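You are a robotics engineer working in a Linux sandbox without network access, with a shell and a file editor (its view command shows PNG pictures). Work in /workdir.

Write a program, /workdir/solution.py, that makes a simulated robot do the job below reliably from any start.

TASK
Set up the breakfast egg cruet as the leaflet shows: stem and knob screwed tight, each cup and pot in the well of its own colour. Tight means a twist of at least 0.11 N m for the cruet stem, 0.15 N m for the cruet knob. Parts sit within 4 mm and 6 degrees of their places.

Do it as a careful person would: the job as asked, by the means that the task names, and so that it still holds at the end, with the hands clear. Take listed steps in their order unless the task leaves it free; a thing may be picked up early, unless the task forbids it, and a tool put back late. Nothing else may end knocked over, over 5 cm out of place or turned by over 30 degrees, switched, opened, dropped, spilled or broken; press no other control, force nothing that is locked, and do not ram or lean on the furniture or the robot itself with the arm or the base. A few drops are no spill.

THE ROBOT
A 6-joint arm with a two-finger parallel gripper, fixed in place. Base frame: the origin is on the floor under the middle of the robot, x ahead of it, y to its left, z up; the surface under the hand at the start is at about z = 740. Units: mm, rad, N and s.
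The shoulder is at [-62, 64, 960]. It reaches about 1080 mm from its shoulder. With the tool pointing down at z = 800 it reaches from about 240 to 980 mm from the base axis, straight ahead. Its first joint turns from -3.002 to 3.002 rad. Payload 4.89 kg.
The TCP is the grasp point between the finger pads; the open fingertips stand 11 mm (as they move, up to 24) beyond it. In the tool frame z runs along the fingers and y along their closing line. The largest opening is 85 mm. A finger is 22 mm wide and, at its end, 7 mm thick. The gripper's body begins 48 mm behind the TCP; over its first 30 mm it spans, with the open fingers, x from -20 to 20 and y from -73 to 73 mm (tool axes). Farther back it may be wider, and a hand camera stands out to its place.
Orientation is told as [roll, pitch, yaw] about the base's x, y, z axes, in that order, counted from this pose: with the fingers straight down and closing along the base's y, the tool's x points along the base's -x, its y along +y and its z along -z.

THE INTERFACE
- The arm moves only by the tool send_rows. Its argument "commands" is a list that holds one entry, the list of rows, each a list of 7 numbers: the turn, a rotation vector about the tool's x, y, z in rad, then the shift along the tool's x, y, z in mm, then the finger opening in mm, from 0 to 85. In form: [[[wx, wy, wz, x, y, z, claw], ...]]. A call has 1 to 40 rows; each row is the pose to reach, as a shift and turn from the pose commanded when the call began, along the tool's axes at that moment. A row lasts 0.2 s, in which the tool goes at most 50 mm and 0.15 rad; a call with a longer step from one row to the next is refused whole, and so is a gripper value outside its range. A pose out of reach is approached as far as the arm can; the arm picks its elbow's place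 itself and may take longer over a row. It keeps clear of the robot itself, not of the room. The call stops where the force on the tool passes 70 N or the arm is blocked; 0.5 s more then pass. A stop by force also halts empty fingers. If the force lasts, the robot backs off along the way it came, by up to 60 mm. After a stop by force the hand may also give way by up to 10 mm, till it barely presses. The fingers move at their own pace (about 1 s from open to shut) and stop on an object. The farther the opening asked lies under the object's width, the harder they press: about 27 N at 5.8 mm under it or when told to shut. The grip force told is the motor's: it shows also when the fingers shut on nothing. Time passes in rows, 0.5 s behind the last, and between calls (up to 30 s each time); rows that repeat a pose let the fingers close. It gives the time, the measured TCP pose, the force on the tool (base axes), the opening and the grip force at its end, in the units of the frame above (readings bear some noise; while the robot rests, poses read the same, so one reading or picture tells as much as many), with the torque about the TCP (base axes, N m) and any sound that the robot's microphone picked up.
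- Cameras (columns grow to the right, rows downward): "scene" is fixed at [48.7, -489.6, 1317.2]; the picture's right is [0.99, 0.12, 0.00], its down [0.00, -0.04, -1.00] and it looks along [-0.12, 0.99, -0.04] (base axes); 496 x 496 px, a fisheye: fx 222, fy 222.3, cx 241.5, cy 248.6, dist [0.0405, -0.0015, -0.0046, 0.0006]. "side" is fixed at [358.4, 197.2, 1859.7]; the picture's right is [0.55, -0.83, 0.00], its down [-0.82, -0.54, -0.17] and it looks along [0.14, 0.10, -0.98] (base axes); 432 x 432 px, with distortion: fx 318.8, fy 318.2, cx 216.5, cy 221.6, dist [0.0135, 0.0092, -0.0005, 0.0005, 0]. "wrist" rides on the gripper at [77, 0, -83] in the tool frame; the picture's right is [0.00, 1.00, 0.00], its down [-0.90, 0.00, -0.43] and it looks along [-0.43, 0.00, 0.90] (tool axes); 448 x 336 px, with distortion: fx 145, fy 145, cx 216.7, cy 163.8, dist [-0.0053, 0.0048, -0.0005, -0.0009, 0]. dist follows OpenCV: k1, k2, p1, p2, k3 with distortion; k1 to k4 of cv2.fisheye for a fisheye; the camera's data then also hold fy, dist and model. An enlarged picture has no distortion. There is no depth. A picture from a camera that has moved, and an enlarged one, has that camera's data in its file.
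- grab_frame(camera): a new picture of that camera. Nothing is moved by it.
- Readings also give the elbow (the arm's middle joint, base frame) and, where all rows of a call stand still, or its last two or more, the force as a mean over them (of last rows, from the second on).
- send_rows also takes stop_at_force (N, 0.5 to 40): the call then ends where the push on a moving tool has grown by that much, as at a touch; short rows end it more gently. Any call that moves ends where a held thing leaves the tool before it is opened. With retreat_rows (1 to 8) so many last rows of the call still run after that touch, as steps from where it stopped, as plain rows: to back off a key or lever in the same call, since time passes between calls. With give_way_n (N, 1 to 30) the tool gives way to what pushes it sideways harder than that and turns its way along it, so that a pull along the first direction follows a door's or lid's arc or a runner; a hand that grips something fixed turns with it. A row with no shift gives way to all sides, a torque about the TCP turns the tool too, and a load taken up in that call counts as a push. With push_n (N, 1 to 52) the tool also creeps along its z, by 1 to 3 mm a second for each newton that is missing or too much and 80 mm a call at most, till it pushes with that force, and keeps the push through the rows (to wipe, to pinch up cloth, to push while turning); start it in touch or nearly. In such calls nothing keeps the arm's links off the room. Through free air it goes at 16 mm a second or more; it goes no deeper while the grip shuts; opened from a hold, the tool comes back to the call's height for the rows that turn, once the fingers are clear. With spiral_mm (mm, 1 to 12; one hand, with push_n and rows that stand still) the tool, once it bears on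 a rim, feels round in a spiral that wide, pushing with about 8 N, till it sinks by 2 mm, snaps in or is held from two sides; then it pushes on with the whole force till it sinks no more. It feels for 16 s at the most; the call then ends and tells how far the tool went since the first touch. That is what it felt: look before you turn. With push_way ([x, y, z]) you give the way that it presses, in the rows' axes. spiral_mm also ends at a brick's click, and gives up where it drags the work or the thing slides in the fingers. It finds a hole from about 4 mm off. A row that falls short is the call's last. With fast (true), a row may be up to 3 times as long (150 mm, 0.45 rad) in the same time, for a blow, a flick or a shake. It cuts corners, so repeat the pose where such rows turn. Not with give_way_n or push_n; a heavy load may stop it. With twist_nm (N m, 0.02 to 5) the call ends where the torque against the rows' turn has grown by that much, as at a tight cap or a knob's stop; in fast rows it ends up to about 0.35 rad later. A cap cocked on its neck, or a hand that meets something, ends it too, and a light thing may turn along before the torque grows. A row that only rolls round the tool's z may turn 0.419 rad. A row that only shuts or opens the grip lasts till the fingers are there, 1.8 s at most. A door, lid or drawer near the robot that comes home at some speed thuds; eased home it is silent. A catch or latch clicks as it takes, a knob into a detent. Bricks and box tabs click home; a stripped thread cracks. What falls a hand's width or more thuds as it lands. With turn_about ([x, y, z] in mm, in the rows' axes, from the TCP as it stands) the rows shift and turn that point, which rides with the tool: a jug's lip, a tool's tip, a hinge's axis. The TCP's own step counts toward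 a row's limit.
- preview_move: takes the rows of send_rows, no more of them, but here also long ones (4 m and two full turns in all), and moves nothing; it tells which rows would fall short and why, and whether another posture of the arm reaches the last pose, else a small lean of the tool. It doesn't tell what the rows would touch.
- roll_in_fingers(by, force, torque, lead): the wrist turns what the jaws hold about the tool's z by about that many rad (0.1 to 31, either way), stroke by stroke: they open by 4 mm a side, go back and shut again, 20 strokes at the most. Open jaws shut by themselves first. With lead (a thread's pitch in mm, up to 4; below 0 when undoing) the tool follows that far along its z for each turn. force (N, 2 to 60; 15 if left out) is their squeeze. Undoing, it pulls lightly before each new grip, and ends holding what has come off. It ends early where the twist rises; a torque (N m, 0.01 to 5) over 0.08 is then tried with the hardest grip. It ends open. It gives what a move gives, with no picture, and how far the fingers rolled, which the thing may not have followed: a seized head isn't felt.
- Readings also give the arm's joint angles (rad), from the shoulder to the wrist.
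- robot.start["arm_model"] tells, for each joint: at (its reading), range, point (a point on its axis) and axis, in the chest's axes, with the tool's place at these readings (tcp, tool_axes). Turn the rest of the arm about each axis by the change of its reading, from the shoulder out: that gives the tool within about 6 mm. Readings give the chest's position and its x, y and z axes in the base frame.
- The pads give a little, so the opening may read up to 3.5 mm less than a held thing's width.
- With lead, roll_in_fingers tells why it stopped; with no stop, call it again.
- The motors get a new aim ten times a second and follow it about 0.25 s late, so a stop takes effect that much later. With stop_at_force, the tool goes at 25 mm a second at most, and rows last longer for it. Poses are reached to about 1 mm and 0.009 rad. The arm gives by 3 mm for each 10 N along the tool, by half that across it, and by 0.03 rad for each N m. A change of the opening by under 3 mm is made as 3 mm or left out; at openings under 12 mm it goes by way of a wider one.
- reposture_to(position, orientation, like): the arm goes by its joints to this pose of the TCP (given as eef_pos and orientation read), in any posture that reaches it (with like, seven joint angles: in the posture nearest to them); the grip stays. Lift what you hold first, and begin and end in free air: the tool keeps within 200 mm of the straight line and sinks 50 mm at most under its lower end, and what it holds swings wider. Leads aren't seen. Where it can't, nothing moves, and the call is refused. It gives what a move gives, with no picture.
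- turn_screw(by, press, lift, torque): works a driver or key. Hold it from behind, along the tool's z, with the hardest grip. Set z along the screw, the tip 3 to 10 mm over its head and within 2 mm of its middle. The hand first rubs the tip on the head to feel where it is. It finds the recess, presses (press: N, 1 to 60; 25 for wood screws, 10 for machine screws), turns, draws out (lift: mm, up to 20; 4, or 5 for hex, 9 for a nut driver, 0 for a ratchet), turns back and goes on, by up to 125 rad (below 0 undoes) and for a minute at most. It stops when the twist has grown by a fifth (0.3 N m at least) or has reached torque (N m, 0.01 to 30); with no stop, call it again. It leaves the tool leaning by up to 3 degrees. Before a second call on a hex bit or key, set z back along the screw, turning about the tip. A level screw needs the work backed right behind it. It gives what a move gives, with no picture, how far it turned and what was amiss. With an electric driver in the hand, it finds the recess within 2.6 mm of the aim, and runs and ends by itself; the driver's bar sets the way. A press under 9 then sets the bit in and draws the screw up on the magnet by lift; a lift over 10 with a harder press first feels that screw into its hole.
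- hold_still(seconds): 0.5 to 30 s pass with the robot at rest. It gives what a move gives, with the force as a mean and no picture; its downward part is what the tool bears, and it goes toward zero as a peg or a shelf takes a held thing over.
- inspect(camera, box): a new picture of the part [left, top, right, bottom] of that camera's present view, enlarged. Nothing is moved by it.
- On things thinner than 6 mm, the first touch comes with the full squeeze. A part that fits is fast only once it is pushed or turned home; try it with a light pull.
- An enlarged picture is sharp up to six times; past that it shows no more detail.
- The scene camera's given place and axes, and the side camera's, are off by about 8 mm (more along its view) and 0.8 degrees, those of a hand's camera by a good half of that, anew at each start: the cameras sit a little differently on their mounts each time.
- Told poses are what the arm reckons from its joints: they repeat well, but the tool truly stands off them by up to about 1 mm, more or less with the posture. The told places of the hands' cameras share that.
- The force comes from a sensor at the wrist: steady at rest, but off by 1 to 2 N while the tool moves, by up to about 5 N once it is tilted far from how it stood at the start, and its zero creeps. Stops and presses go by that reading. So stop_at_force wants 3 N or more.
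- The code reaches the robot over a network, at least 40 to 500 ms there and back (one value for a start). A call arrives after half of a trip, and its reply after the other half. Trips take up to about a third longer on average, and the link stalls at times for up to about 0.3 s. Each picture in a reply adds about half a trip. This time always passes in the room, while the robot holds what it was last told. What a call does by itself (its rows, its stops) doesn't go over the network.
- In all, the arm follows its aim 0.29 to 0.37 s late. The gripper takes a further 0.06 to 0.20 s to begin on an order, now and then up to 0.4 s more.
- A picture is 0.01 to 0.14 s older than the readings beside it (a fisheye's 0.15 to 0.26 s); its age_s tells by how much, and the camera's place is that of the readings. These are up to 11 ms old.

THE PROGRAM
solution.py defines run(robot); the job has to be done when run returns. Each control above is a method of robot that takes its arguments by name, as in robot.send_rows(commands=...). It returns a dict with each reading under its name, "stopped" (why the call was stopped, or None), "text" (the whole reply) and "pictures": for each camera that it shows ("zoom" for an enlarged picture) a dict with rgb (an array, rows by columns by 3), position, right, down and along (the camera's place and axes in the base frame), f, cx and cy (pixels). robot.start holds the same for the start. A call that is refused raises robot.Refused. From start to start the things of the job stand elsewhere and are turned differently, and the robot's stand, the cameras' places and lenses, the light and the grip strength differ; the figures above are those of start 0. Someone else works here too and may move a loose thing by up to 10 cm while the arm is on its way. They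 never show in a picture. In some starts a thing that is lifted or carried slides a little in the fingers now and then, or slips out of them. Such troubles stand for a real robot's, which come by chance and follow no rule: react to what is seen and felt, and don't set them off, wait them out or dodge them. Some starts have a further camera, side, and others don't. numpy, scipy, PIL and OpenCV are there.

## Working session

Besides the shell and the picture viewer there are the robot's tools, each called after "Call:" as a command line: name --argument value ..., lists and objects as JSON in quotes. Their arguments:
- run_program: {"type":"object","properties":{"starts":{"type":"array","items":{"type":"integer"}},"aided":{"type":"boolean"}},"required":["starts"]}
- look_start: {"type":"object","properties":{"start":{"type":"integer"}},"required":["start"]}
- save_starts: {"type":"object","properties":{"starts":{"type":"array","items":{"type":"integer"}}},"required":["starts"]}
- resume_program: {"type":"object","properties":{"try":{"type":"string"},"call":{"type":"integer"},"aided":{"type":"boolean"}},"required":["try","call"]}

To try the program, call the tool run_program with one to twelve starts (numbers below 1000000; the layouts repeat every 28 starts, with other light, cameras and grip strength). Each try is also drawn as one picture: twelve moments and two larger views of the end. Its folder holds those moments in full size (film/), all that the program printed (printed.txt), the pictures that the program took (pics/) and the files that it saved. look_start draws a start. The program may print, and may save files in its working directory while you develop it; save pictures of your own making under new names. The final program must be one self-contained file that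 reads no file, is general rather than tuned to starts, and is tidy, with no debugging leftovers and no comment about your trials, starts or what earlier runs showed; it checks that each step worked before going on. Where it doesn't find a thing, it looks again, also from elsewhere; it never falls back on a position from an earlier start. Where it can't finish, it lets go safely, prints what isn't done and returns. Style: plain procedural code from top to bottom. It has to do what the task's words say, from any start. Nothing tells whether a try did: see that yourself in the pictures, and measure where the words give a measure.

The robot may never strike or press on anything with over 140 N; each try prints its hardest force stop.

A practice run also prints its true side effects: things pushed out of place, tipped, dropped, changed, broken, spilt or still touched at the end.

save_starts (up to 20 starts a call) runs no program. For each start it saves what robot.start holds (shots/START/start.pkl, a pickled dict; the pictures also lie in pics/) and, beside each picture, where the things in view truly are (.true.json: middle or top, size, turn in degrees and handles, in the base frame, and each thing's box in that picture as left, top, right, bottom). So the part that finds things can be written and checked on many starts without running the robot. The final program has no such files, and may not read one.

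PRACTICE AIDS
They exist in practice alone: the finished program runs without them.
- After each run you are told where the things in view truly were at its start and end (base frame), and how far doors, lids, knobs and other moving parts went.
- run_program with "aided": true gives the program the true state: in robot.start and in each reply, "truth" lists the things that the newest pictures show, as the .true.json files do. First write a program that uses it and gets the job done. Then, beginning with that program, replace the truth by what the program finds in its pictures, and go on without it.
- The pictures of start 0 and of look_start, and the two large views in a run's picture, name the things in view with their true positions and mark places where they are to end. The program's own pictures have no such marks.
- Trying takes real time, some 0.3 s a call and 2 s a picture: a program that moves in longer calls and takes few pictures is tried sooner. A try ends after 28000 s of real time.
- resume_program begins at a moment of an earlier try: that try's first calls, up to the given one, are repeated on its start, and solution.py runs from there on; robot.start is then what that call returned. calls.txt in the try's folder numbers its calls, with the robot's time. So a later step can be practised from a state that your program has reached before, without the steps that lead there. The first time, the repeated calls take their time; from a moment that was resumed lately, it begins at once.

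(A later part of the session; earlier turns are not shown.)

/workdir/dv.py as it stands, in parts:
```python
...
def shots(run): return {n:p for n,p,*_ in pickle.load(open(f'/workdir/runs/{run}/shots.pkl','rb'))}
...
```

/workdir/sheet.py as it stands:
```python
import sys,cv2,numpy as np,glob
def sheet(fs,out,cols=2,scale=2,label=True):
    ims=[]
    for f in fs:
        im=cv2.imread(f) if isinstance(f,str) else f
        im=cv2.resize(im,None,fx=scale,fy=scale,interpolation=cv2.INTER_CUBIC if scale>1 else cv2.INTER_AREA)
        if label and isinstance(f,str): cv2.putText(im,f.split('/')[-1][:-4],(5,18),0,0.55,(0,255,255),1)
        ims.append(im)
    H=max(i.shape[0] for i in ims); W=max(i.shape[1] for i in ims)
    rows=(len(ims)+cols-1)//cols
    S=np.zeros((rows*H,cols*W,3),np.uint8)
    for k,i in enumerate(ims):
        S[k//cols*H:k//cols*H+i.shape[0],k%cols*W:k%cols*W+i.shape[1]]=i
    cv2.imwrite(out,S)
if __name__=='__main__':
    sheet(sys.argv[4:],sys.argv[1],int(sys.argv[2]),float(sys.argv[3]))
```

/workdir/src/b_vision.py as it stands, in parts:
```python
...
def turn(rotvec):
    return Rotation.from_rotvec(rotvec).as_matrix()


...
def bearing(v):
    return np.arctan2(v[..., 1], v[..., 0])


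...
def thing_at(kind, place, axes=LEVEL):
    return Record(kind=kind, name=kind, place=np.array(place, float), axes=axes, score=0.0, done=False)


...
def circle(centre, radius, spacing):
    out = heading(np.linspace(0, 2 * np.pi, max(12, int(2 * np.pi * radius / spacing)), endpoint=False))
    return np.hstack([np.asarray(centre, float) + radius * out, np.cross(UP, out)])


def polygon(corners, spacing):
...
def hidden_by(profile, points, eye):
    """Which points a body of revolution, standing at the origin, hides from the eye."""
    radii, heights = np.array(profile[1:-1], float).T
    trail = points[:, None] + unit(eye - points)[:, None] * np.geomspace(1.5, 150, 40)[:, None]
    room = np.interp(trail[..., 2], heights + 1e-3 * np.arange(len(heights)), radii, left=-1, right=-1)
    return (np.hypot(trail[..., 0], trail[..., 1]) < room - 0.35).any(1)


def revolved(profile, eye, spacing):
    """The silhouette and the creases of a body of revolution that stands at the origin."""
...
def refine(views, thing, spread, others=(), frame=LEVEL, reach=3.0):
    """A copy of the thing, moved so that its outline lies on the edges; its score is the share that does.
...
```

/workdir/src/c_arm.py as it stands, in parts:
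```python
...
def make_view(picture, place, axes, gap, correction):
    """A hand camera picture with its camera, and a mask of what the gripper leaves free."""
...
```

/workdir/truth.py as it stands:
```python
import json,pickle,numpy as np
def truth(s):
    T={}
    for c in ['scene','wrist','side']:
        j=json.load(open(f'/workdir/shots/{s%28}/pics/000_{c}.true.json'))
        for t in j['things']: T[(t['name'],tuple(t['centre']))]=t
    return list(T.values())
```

View /workdir/v/a.png

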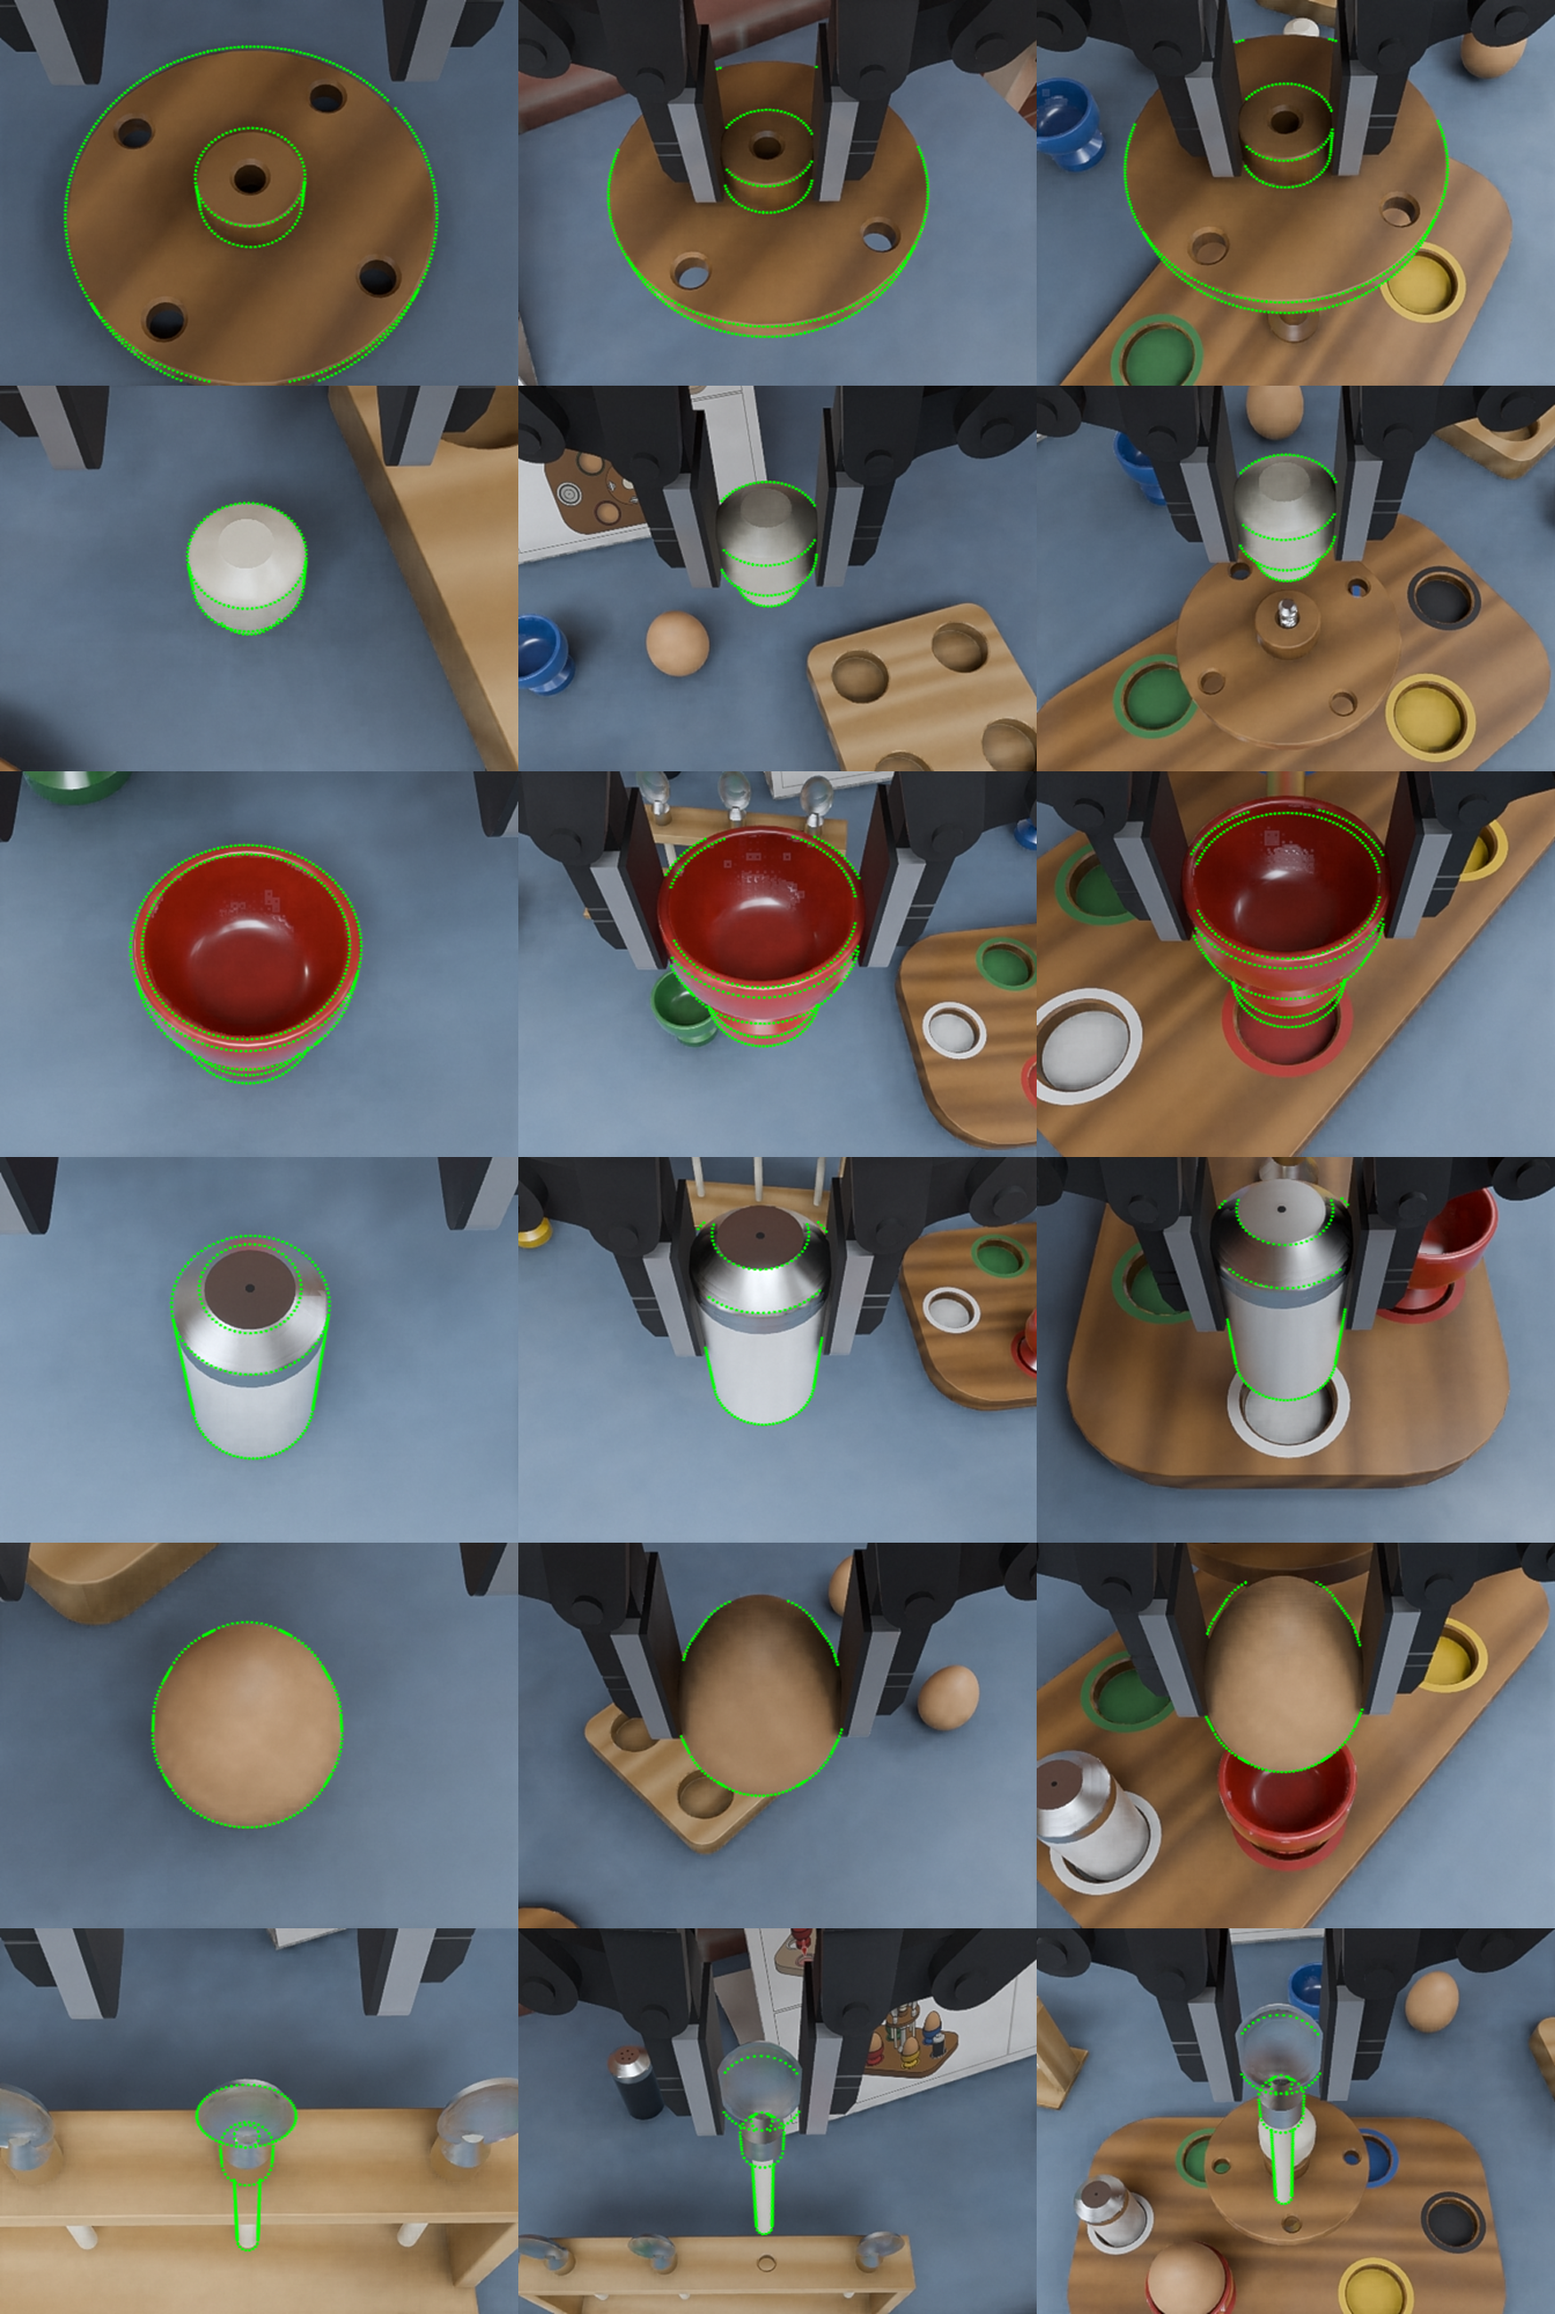

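```bash
cd /workdir; cat > t6.py <<'E'
from dv import *
import dv
c=pickle.load(open('v/boards0.pkl','rb'))[0]
def load(run): return {n:(p,np.array(pos),Rotation.from_euler('xyz',o).as_matrix()@np.diag([-1.,1,-1])) for n,p,pos,o in pickle.load(open(f'runs/{run}/shots.pkl','rb'))}
S=load('008_start0'); S5=load('005_start0'); S6=load('006_start0')
orig=dv.outline_of
X={}
def mine(kind,eye,sp):
    rows=revolved(PROFILES[kind],eye,sp)
    if kind=='cup' and eye[2]>46: rows=np.vstack([rows,circle([0,0,X['h']],X['ri'],sp)])
    if kind=='spoon':
        a=np.linspace(0,2*np.pi,32,endpoint=False); rows=np.vstack([rows,polygon(np.c_[X['w']*np.cos(a),0*a+X['y'],X['c']+X['l']*np.sin(a)],sp)])
    return rows[~hidden_by(PROFILES[kind],rows[:,:3],eye)]
dv.outline_of=mine
def cases(n,k,at,op,w,h,side=()):
    C=[(make_view(*S[n+'_hover'],op,c),thing_at(k,at,turn(np.radians(-68)*UP)),[1.5,1.5,0,0,0,0],LEVEL)] if n+'_hover' in S else []
    for m in side: C.append((make_view(*S5[m],85,c),thing_at(k,at,turn(np.radians(-68)*UP)),[1.5,1.5,.5,0,0,0],LEVEL))
    for m in('_held','_above','_down','_touch'):
        D=S if k!='stem' else S6
        if n+m in D and not(k=='spoon' and m=='_down'):
            p,pos,A=D[n+m]; C.append((make_view(p,pos,A,w,c),thing_at(k,pos-h*UP,turn((bearing(-A[:,0])-np.pi/2)*UP)),[1.5,.7,.3,.005,.01,0],A))
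    return C
K={'pot':(cases('pot','pot',(156,474,740),60,32,52,['salt']),lambda:[(0,0),(X['r'],0),(X['r'],X['a']),(X['t'],X['h']),(0,X['h'])],dict(r=16,a=53,t=9,h=60)),
'cup':(cases('cup','cup',(243,508,740),72,50,54.5,['cup']),lambda:[(0,0),(X['f'],0),(X['f'],X['fh']),(10.5,14),(10.5,16),(X['a'],23),(X['b'],29),(X['r'],36),(X['r'],X['h']),(0,X['h'])],dict(f=18,fh=7,a=19,b=23.5,r=25,h=46,ri=22.5)),
'ring':(cases('ring','ring',(890,212,740),45,24,33.5,['ring']),lambda:[(0,0),(X['r'],0),(X['r'],X['d']),(X['hr'],X['d']),(X['hr'],X['h']),(0,X['h'])],dict(r=43,d=8,hr=12,h=20)),
'knob':(cases('knob','knob',(637,247,740),45,26,36,['knob']),lambda:[(0,0),(X['f'],0),(X['n'],8),(X['r'],X['a']),(X['r'],X['b']),(X['t'],X['h']),(0,X['h'])],dict(f=9,n=8,r=13,a=12,b=25,t=6,h=30)),
'stem':(cases('stem','stem',(611,62,740),45,22,88,['stem','stemfoot','stemtop']),lambda:[(0,0),(X['f'],0),(X['f'],X['fh']),(X['n'],X['nh']),(X['m'],60),(11,X['a']),(11,X['b']),(3,X['b']),(3,120),(0,120)],dict(f=14,fh=4,n=8,nh=13,m=7,a=64,b=90)),
'spoon':(cases('sp_edge','spoon',(413,624,754),40,22,116,['spoon','spoontop']),lambda:[(0,0),(X['r'],0),(X['r'],70),(X['cr'],70),(X['cr'],X['a']),(3,X['b']),(0,X['b'])],dict(r=3.5,cr=6.5,a=80,b=86,w=11,y=-2,c=100,l=16))}
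for k in sys.argv[1:]:
    C,prof,x0=K[k]; X.clear(); X.update(x0)
    def ev():
        PROFILES[k]=prof(); return np.array([refine([v],t,sp,frame=F,reach=2).score for v,t,sp,F in C])
    e0=best=ev()
    for st in (1,.5,.25):
        for n in X:
            for sg in(1,-1):
                while abs(X[n]+sg*st-x0[n])<=3:
                    X[n]+=sg*st; e=ev()
                    if e.mean()>best.mean()+.002: best=e
                    else: X[n]-=sg*st; break
    print(k,X,e0,best)
E
python3 t6.py pot cup ring > v/o1.txt & python3 t6.py knob stem spoon > v/o2.txt; wait; cat v/o1.txt v/o2.txt
```

```text
pot {'r': 16.0, 'a': 54.0, 't': 8.0, 'h': 60.0} [0.72 0.62 0.8  0.66 0.72] [0.65 0.72 0.86 0.7  0.69]
cup {'f': 15.0, 'fh': 7.25, 'a': 19.0, 'b': 23.25, 'r': 25.0, 'h': 47.5, 'ri': 22.5} [0.53 0.49 0.32 0.34 0.46] [0.55 0.49 0.69 0.63 0.47]
ring {'r': 43.0, 'd': 7.0, 'hr': 11.75, 'h': 18.75} [0.51 0.7  0.71 0.71 0.65] [0.83 0.79 0.73 0.76 0.7 ]
knob {'f': 9.0, 'n': 8.0, 'r': 13.0, 'a': 12.75, 'b': 25.25, 't': 6.5, 'h': 30.0} [0.86 0.61 0.75 0.59 0.79] [0.88 0.75 0.76 0.77 0.78]
stem {'f': 14.0, 'fh': 4.5, 'n': 8.0, 'nh': 13.5, 'm': 6.75, 'a': 64.0, 'b': 89.5} [0.8  0.51 0.64 0.68 0.62 0.62] [0.83 0.59 0.75 0.74 0.65 0.65]
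spoon {'r': 3.5, 'cr': 6.5, 'a': 81.0, 'b': 86.0, 'w': 11.0, 'y': -1.0, 'c': 99.75, 'l': 16.0} [0.45 0.78 0.63 0.64 0.56] [0.46 0.79 0.64 0.78 0.71]
```

```bash
cd /workdir && ls && wc -l src/*.py && cat src/a_head.py src/b_vision.py
```

```text
__pycache__
c0.npy
calib_dev.py
dev_survey.py
devlib.py
dv.py
pics
rect.py
runs
sheet.py
shots
solution.py
src
start0
t1.py
t2.py
t3.py
t4.py
t5.py
t6.py
truth.py
v
   37 src/a_head.py
  263 src/b_vision.py
   32 src/c_arm.py
   98 src/d_scene.py
  430 total
"""Sets up the egg cruet in the leaflet's order: stem, spoon ring, knob, cups, pots, eggs, spoons.

All seeing is done with the hand camera, which is first calibrated on the base's painted wells.
Things are found by fitting their outlines to the edges in pictures. Units: mm, rad, N.
"""
from functools import lru_cache
from itertools import permutations, product
from types import SimpleNamespace as Record

import cv2
import numpy as np
from scipy.optimize import least_squares
from scipy.spatial.transform import Rotation

TABLE = 740.0
UP = np.array([0.0, 0.0, 1.0])
LEVEL = np.eye(3)

# Sizes of the cruet. A profile lists (radius, height) from a part's foot to its top.
DECK = 18.0
WELL_FLOOR = 10.0
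CUP_WELLS = [(58, -50), (58, 50), (-58, 50), (-58, -50)]
POT_WELLS = [(-116, 0), (116, 0)]
RING_HOLES = [(34, 0), (0, 34), (-34, 0), (0, -34)]
RACK_HOLES = [(-81, 0), (-27, 0), (27, 0), (81, 0)]
PROFILES = {
    "stem": [(0, 0), (14, 0), (14, 4), (8, 13), (7, 60), (11, 64), (11, 90), (3, 90), (3, 120), (0, 120)],
    "ring": [(0, 0), (43, 0), (43, 8), (12, 8), (12, 20), (0, 20)],
    "knob": [(0, 0), (9, 0), (8, 8), (13, 12), (13, 25), (6, 30), (0, 30)],
    "cup": [(0, 0), (18, 0), (18, 7), (10.5, 14), (10.5, 16), (19, 23), (23.5, 29), (25, 36), (25, 46), (0, 46)],
    "pot": [(0, 0), (16, 0), (16, 54), (10, 60), (0, 60)],
    "egg": [(0, 0), (7, 0), (13, 4), (18, 10), (20.7, 17), (21.5, 24), (20.5, 32), (17.5, 41), (13, 49),
            (7, 54), (0, 55.5)],
    "spoon": [(0, 0), (3.5, 0), (3.5, 70), (6.5, 70), (6.5, 80), (3, 86), (0, 86)],
}
BODY = {"stem": (10, 85), "ring": (6, 8), "knob": (14, 26), "cup": (28, 45), "pot": (8, 35), "egg": (18, 42),
        "spoon": (10, 60)}


# ---------------------------------------------------------------- geometry

def unit(v):
    return v / np.maximum(np.linalg.norm(v, axis=-1, keepdims=True), 1e-9)


def turn(rotvec):
    return Rotation.from_rotvec(rotvec).as_matrix()


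def heading(angle):
    return np.stack([np.cos(angle), np.sin(angle), np.zeros_like(angle, dtype=float)], -1)


def bearing(v):
    return np.arctan2(v[..., 1], v[..., 0])


def wrap(angle, period=2 * np.pi):
    return (angle + period / 2) % period - period / 2


def span(a, b):
    """Horizontal distance."""
    return np.linalg.norm((a - b)[..., :2], axis=-1)


def thing_at(kind, place, axes=LEVEL):
    return Record(kind=kind, name=kind, place=np.array(place, float), axes=axes, score=0.0, done=False)


def on(thing, x, y, z):
    """A point of the thing's own frame."""
    return thing.place + thing.axes @ np.array([x, y, z], float)


def grid(centre, radius, step):
    """Level points round a centre."""
    ticks = np.arange(-(radius // step), radius // step + 1) * step
    x, y = [m.ravel() for m in np.meshgrid(ticks, ticks)]
    return centre + np.column_stack([x, y, 0 * x])[np.hypot(x, y) <= radius]


# ---------------------------------------------------------------- outlines
# An outline is an array of rows (point, tangent) in a thing's own frame.

def circle(centre, radius, spacing):
    out = heading(np.linspace(0, 2 * np.pi, max(12, int(2 * np.pi * radius / spacing)), endpoint=False))
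    return np.hstack([np.asarray(centre, float) + radius * out, np.cross(UP, out)])


def polygon(corners, spacing):
    corners = np.array(corners, float)
    runs = np.roll(corners, -1, 0) - corners
    ends = np.cumsum(np.linalg.norm(runs, axis=1))
    marks = np.arange(spacing / 2, ends[-1], spacing)
    side = np.searchsorted(ends, marks)
    tangents = unit(runs[side])
    return np.hstack([corners[side] + runs[side] - (ends[side] - marks)[:, None] * tangents, tangents])


def slab(half_x, half_y, corner, height, spacing):
    """The top edge of a board with round corners."""
    out = heading(np.add.outer(np.arange(4) * np.pi / 2, np.linspace(0.01, 1.56, 7)).ravel())
    return polygon(np.sign(out) * [half_x - corner, half_y - corner, 0] + corner * out + height * UP, spacing)


def hidden_by(profile, points, eye):
    """Which points a body of revolution, standing at the origin, hides from the eye."""
    radii, heights = np.array(profile[1:-1], float).T
    trail = points[:, None] + unit(eye - points)[:, None] * np.geomspace(1.5, 150, 40)[:, None]
    room = np.interp(trail[..., 2], heights + 1e-3 * np.arange(len(heights)), radii, left=-1, right=-1)
    return (np.hypot(trail[..., 0], trail[..., 1]) < room - 0.35).any(1)


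def revolved(profile, eye, spacing):
    """The silhouette and the creases of a body of revolution that stands at the origin."""
    corners = np.array(profile, float)
    runs = np.diff(corners, axis=0)
    normals = unit(runs[:, ::-1] * [1, -1])
    distance = max(np.hypot(eye[0], eye[1]), 1e-6)
    rows = []
    for start, run, (nr, nz) in zip(corners, runs, normals):
        cosine = (nr * start[0] + nz * (start[1] - eye[2])) / (nr * distance) if nr > 1e-6 else 2
        if abs(cosine) < 1:
            count = max(1, int(np.linalg.norm(run) / spacing))
            along = start + (np.arange(count)[:, None] + 0.5) / count * run
            for out in heading(bearing(eye) + np.arccos(cosine) * np.array([1, -1])):
                tangent = np.tile(unit(run[0] * out + run[1] * UP), (count, 1))
                rows.append(np.hstack([along[:, :1] * out + along[:, 1:] * UP, tangent]))
    for (radius, height), below, above in zip(corners[1:-1], normals[:-1], normals[1:]):
        ring = circle([0, 0, height], radius, spacing)
        out = np.cross(ring[:, 3:], UP)
        faces = [((eye - ring[:, :3]) * (n[0] * out + n[1] * UP)).sum(1) > 0 for n in (below, above)]
        convex = below[0] * above[1] - below[1] * above[0] > 0
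        sharp = below @ above < 0.8
        rows.append(ring[(faces[0] & faces[1] & sharp) | ((faces[0] ^ faces[1]) & convex)])
    return np.vstack(rows)


def outline_of(kind, eye, spacing):
    """The edges of a thing that an eye at this place of the thing's frame can see."""
    wells = [circle([*at, DECK], 24.6, spacing) for at in CUP_WELLS]
    wells += [circle([*at, DECK], 22.6, spacing) for at in POT_WELLS]
    if kind == "wells":
        return np.vstack(wells)
    if kind == "base":
        return np.vstack(wells + [slab(145, 85, 46, DECK, 2 * spacing)])
    if kind == "tray":
        dents = [circle([x, y, 18], 20, spacing) for x in (-38, 38) for y in (-38, 38)]
        return np.vstack(dents + [slab(70, 70, 16, 18, spacing)])
    if kind == "rack":
        foot = slab(105, 30, 1, 4, spacing)
        return np.vstack([slab(105, 15.5, 1, 84, spacing), foot[(foot[:, 1] * eye[1] > 0) | (abs(eye[1]) < 0.3 * eye[2])]])
    if kind == "leaflet":
        return polygon([(0, -211, 0), (0, 211, 0), (146, 211, 263), (146, -211, 263)], spacing)
    if kind == "holes":
        rows = np.vstack([circle([*at, 8], 4.6, spacing / 2) for at in RING_HOLES] + [circle([0, 0, 8], 43, spacing)])
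        return rows[~hidden_by(PROFILES["ring"], rows[:, :3], eye)]
    rows = revolved(PROFILES[kind], eye, spacing)
    if kind == "cup" and eye[2] > 46:
        rows = np.vstack([rows, circle([0, 0, 46], 22.5, spacing)])
    if kind == "spoon":
        angles = np.linspace(0, 2 * np.pi, 32, endpoint=False)
        rows = np.vstack([rows, polygon(np.c_[11 * np.cos(angles), 0 * angles - 2, 100 + 16 * np.sin(angles)], spacing)])
    return rows[~hidden_by(PROFILES[kind], rows[:, :3], eye)]


@lru_cache(maxsize=4000)
def rough_outline(kind, way):
    """About sixty outline points, as seen from a direction."""
    rows = outline_of(kind, 350 * unit(np.array(way, float)), 2.0)
    return rows[::max(1, len(rows) // (60 if kind in PROFILES else 120))].astype(np.float32)


# ---------------------------------------------------------------- pictures

def mount(view, correction):
    """Puts the view's camera at its told place, corrected by (shift, turn) in its own axes."""
    view.eye = view.told_eye + view.told_axes @ correction[:3]
    view.axes = view.told_axes @ turn(correction[3:])
    return view


def project(view, points):
    q = (points - view.eye) @ view.axes
    return q[..., :2] / np.maximum(q[..., 2:], 1.0) * view.f + view.centre


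def flatten(view, points, tangents):
    """Picture places of outline points, and the outline's unit normals there."""
    uv = project(view, points)
    return uv, unit(project(view, points + 0.2 * tangents) - uv)[:, ::-1] * [1, -1]


def sample(image, uv):
    flat = uv.reshape(-1, 2).astype(np.float32)
    count = len(flat)
    flat = np.concatenate([flat, np.zeros((1024 - count % 1024, 2), np.float32)]).reshape(-1, 1024, 2)
    values = cv2.remap(image, flat, None, cv2.INTER_LINEAR)
    return values.reshape(-1, *image.shape[2:])[:count].reshape(uv.shape[:-1] + image.shape[2:])


def shows(view, points):
    """Which points are in the picture and not behind a finger."""
    return sample(view.free, project(view, points)) > 250


def edge_map(view, blur):
    """Per pixel: (cos, sin) of twice an edge's direction, times its clearness, and 1 where the view is free."""
    image = cv2.GaussianBlur(view.rgb.astype(np.float32), (0, 0), blur)
    dx, dy = cv2.Sobel(image, -1, 1, 0) / 8, cv2.Sobel(image, -1, 0, 1) / 8
    xx, xy, yy = (dx * dx).sum(2), (dx * dy).sum(2), (dy * dy).sum(2)
    level = xx + yy + 20 * np.percentile(xx + yy, 25) + (0.015 * image.mean() / blur) ** 2 * 3
    free = (view.free > 250).astype(np.float32)
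    return np.dstack([(xx - yy) / level * free, 2 * xy / level * free, free])


def match(view, edges, kind, places, axes):
    """For each place: how well the thing's outline lies on edges (-1 to 1), and the share of it in view."""
    scores, shares = np.zeros(len(places)), np.zeros(len(places))
    ways = np.rint(unit(view.eye - places) @ axes * 5).astype(int)
    codes = (ways + 5) @ [121, 11, 1]
    size = np.array(view.free.shape[::-1]) / 2
    codes[(np.abs(project(view, places) - size) > size * (1.2 if kind in PROFILES else 2)).any(1)] = -1
    for code in np.unique(codes[codes >= 0]):
        group = np.flatnonzero(codes == code)
        rows = rough_outline(kind, tuple(ways[group[0]]))
        points, tangents = rows[:, :3] @ axes.T, rows[:, 3:] @ axes.T
        nx, ny = flatten(view, places[group].mean(0) + points, tangents)[1].T.astype(np.float32)
        q = ((places[group] - view.eye) @ view.axes).astype(np.float32)[:, None] + (points @ view.axes).astype(np.float32)
        found = sample(edges, q[..., :2] * (view.f / np.maximum(q[..., 2:], 1.0)) + view.centre.astype(np.float32))
        seen = found[..., 2].sum(1)
        scores[group] = (found[..., 0] @ (nx * nx - ny * ny) + found[..., 1] @ (2 * nx * ny)) / np.maximum(seen, 1)
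        shares[group] = seen / len(rows)
    return scores, shares


def visible_outline(view, thing, others):
    """Points and tangents of the thing's outline that neither the fingers nor other parts hide."""
    eye = (view.eye - thing.place) @ thing.axes
    rows = outline_of(thing.kind, eye, max(1.0, 3 * np.linalg.norm(eye) / view.f))
    points, tangents = thing.place + rows[:, :3] @ thing.axes.T, rows[:, 3:] @ thing.axes.T
    keep = shows(view, points)
    for other in others:
        if other.kind in PROFILES and 0 < np.linalg.norm(other.place - thing.place) < 250:
            local, eye = (points - other.place) @ other.axes, (view.eye - other.place) @ other.axes
            keep &= ~hidden_by([(r + 1, h) for r, h in PROFILES[other.kind]], local, eye)
    return points[keep], tangents[keep]


def nearest_edges(view, uv, normals, reach):
    """Signed distance (pixels) along each normal to the best edge nearby, and that edge's weight."""
    image = cv2.GaussianBlur(view.rgb.astype(np.float32), (0, 0), 0.9)
    steps = np.arange(-np.ceil(reach) - 2, np.ceil(reach) + 2.1, 0.25)
    along = normals[:, ::-1] * [1, -1]
    lines = sum(sample(image, (uv + k * along)[:, None] + steps[:, None] * normals[:, None]) for k in (-1, 0, 1)) / 3
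    slopes, steps = np.linalg.norm(lines[:, 4:] - lines[:, :-4], axis=2), steps[2:-2]
    peaks = (slopes >= np.roll(slopes, 1, 1)) & (slopes >= np.roll(slopes, -1, 1)) & (np.abs(steps) <= reach)
    merit = peaks * np.sqrt(slopes) * np.exp(-(steps / reach) ** 2)
    best = merit.argmax(1)
    top = slopes[np.arange(len(uv)), best] * (merit.max(1) > 0)
    crest = np.clip(slopes - 0.7 * top[:, None], 0, None) * (np.abs(steps - steps[best, None]) < 1.3)
    return crest @ steps / (crest.sum(1) + 1e-9), top ** 2 / (top ** 2 + (0.04 * image.mean() + 1) ** 2)


def refine(views, thing, spread, others=(), frame=LEVEL, reach=3.0):
    """A copy of the thing, moved so that its outline lies on the edges; its score is the share that does.

    The spread is the room to move: shifts along the frame's axes, then turns about them.
    """
    thing = Record(**vars(thing))
    spread, moved = np.array(spread, float), np.zeros(6)
    for shrink in (1.0, 0.7, 0.5, 0.35, 0.25):
        slopes, offsets, weights, widths = [], [], [], []
        for view in views:
            points, tangents = visible_outline(view, thing, others)
            if len(points) < 8:
                continue
            uv, normals = flatten(view, points, tangents)
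            pixels = max(2.0, shrink * reach * view.f / np.linalg.norm(thing.place - view.eye))
            offset, weight = nearest_edges(view, uv, normals, pixels)
            motions = list(frame.T) + [np.cross(axis, points - thing.place) for axis in frame.T]
            slopes.append(np.column_stack([((project(view, points + 1e-3 * m) - uv) * normals).sum(1) * 1e3
                                           for m in motions]) * spread)
            offsets.append(offset)
            weights.append(weight)
            widths.append(np.full(len(uv), pixels / 3))
        if not slopes:
            thing.score = 0.0
            return thing
        slopes, offsets, weights, widths = map(np.concatenate, (slopes, offsets, weights, widths))
        step = np.zeros(6)
        for _ in range(6):
            trust = weights / (1 + ((offsets - slopes @ step) / widths) ** 2) ** 2 * 0.3
            step = np.linalg.solve(slopes.T * trust @ slopes + np.eye(6), slopes.T * trust @ offsets - moved)
        moved += step
        thing.place = thing.place + frame @ (step * spread)[:3]
        thing.axes = turn(frame @ (step * spread)[3:]) @ thing.axes
    thing.score = np.mean(weights * (np.abs(offsets - slopes @ step) < 1.2))
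    return thing
```

```bash
cd /workdir && cat src/c_arm.py src/d_scene.py && cat dv.py
```

```text
# ---------------------------------------------------------------- the arm
# A pose is (x, y, z, yaw, lean): the closing line stays level, the fingers lean towards heading(yaw).
# The yaw is not wrapped, so that it tells how far the wrist is wound.

def tool_axes(yaw, lean):
    return turn(yaw * UP) @ turn([0, -lean, 0]) @ np.diag([-1.0, 1.0, -1.0])


def fingertip(gap):
    """How far the fingertips stand beyond the TCP."""
    return np.interp(gap, [0, 32, 43, 50, 65, 85], [24.5, 23.8, 22.7, 21.5, 18, 11])


def make_view(picture, place, axes, gap, correction):
    """A hand camera picture with its camera, and a mask of what the gripper leaves free."""
    left, _, right = np.linalg.svd(np.column_stack([picture["right"], picture["down"], picture["along"]]))
    view = Record(rgb=picture["rgb"], f=float(picture["f"]), centre=np.array([picture["cx"], picture["cy"]], float),
                  told_eye=np.array(picture["position"], float), told_axes=left @ right)
    mount(view, correction)
    view.free = np.zeros(view.rgb.shape[:2], np.uint8)
    view.free[3:-3, 3:-3] = 255
    half, tip = gap / 2, fingertip(gap)
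    blocks = [product((-38, 38), (-45, 45), (-47, -70))]
    for side in (-1, 1):
        blocks.append(product((-12, 12), (side * half, side * (half + 15)), (tip + 1, tip - 40)))
        blocks.append(product((-20, 20), (side * half, side * (half + 50)), (tip - 36, -70)))
    for corners in blocks:
        uv = project(view, place + np.array(list(corners), float) @ axes.T)
        cv2.fillConvexPoly(view.free, cv2.convexHull(np.clip(uv, -2e4, 2e4).astype(np.int32)), 0)
    return view


# ---------------------------------------------------------------- finding things

def rate(views, kind, places, turns, blur, best_of):
    """For each turn and place: the mean match of the thing's outline in the views that show it best."""
    best = np.zeros((best_of + 1, len(turns), len(places)), np.float32)
    for view in views:
        edges = edge_map(view, blur)
        for k, axes in enumerate(turns):
            scores, shares = match(view, edges, kind, places, axes)
            best[0, k] = scores * np.minimum(1, shares / 0.7)
        best.sort(axis=0)
    return best[1:].mean(0)


def busy(views, places, within):
    """The places that have a clear edge nearby in most of the views that show them."""
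    votes, count = np.zeros(len(places)), np.zeros(len(places))
    for view in views:
        edges = edge_map(view, 1.0)
        gaps = cv2.distanceTransform((np.hypot(edges[..., 0], edges[..., 1]) < 0.8).astype(np.uint8), cv2.DIST_L2, 3)
        shown = shows(view, places)
        count += shown
        votes += shown & (sample(gaps, project(view, places)) * ((places - view.eye) @ view.axes[:, 2]) < within * view.f)
    return places[votes > 0.7 * count]


def yaws(start, stop, step):
    return [turn(angle * UP) for angle in np.arange(start, stop, step)]


def search(views, kind, places, turns, blur=1.0, best_of=1):
    """The thing at the best of these places and turns."""
    scores = rate(views, kind, places, turns, blur, best_of)
    k, i = np.unravel_index(scores.argmax(), scores.shape)
    thing = thing_at(kind, places[i], turns[k])
    thing.score = scores[k, i]
    return thing


def halved(view):
    return Record(**{**vars(view), "rgb": cv2.pyrDown(view.rgb), "free": cv2.pyrDown(view.free),
                     "f": view.f / 2, "centre": view.centre / 2})


def find_board(views, kind, places, turns, best_of):
    """A large thing that stands on the table: searched roughly, then finely, then fitted."""
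    thing = search([halved(view) for view in views], kind, busy(views, places, 40 if kind != "rack" else 20), turns, 1.3, best_of)
    yaw = bearing(thing.axes[:, 0])
    thing = search(views, kind, grid(thing.place, 16, 2), yaws(yaw - 0.08, yaw + 0.09, 0.016), 1.2, best_of)
    return refine(views, thing, [4, 4, 0, 0, 0, 0.03])


def calibrate(views, base):
    """The hand camera's true mounting, from the painted wells as they show in views from many poses."""
    outline = outline_of("wells", None, 4.0)
    seen = []
    for view in views:
        wells = search([view], "wells", grid(base.place, 20, 2), [base.axes], 2.0)
        for spread in ([4, 4, 4, 0, 0, 0.02], [2, 2, 4, 0.02, 0.02, 0.02]):
            wells = refine([view], wells, spread)
        points = wells.place + outline[:, :3] @ wells.axes.T
        uv, normals = flatten(view, points, outline[:, 3:] @ wells.axes.T)
        offsets, weights = nearest_edges(view, uv, normals, 2.0)
        seen.append((view, uv + offsets[:, None] * normals, normals, weights * shows(view, points)))

    def misfit(x):
        points = base.place + [x[6], x[7], 0] + outline[:, :3] @ (turn(x[8] * UP) @ base.axes).T
        misses = [((project(mount(view, x[:6]), points) - edges) * normals).sum(1) * weights
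                  for view, edges, normals, weights in seen]
        return np.concatenate(misses + [x[:3] / 8, x[3:6] / 0.016])

    x = np.zeros(9)
    for width in (5.0, 0.5):
        x = least_squares(misfit, x, loss="cauchy", f_scale=width, x_scale=[1, 1, 1, .01, .01, .01, 1, 1, .01]).x
    fitted = thing_at("base", base.place + [x[6], x[7], 0], turn(x[8] * UP) @ base.axes)
    return x[:6], fitted, np.median(np.abs(misfit(x)))


def colour_at(view, points):
    """Brightness against the whole picture, then red and blue against green, all as logarithms."""
    red, green, blue = np.log(np.median(sample(view.rgb, project(view, points)), axis=0) + 8.0)
    return np.array([(red + green + blue) / 3 - np.log(np.median(view.rgb[::4, ::4]) + 8.0), red - green, blue - green])


def colour_of(views, part):
    radii, heights = np.array(PROFILES[part.kind][1:-1], float).T
    levels = np.linspace(*BODY[part.kind], 6)[:, None, None]
    out = heading(np.linspace(0, 2 * np.pi, 24, endpoint=False))
    skin = (np.interp(levels, heights, radii) * 0.85 * out + levels * UP).reshape(-1, 3)
    colours = []
    for view in views:
        facing = np.cos(bearing(skin) - bearing((view.eye - part.place) @ part.axes)) > 0.5
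        points = part.place + skin[facing] @ part.axes.T
        if shows(view, points).mean() > 0.6:
            colours.append(colour_at(view, points[shows(view, points)]))
    return np.median(colours, axis=0) if colours else np.full(3, 9.0)
import glob,pickle,json,time,sys
src=''.join(open(f).read() for f in sorted(glob.glob('/workdir/src/*.py')))
exec(compile(src,'solution_src','exec'))
from truth import truth
from sheet import sheet
np.set_printoptions(suppress=True,linewidth=200,precision=2)
def draw(view,things,scale=2,col=(0,255,0),im=None,others=(),flip=False):
    if im is None: im=cv2.resize(view.rgb[...,::-1],None,fx=scale,fy=scale,interpolation=cv2.INTER_CUBIC)
    for t in things:
        for u in (project(view,visible_outline(view,t,others)[0])+.5)*scale-.5:
            if abs(u).max()<5000: cv2.circle(im,tuple((u*16).astype(int).tolist()),10,col,-1,cv2.LINE_AA,4)
    return im[::-1,::-1].copy() if flip else im
def shots(run): return {n:p for n,p,*_ in pickle.load(open(f'/workdir/runs/{run}/shots.pkl','rb'))}
def views(run,c=np.zeros(6),gap=85):
    return {n:make_view(p,np.array(pos),Rotation.from_euler('xyz',ori).as_matrix()@np.diag([-1.,1,-1]),gap,c) for n,p,pos,ori in pickle.load(open(f'/workdir/runs/{run}/shots.pkl','rb')) if n!='grip'}
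def ortho(v,thing,z,half,px=3):
    x,y=np.meshgrid(np.arange(-half[0],half[0],1/px),np.arange(half[1],-half[1],-1/px))
    P=thing.place+np.dstack([x,y,0*x+z])@thing.axes.T
    return sample(v.rgb,project(v,P))[...,::-1].copy()
def survey_run(s): return sorted(glob.glob(f'/workdir/runs/01[012]_start{s}'))[-1].split('/')[-1]
```

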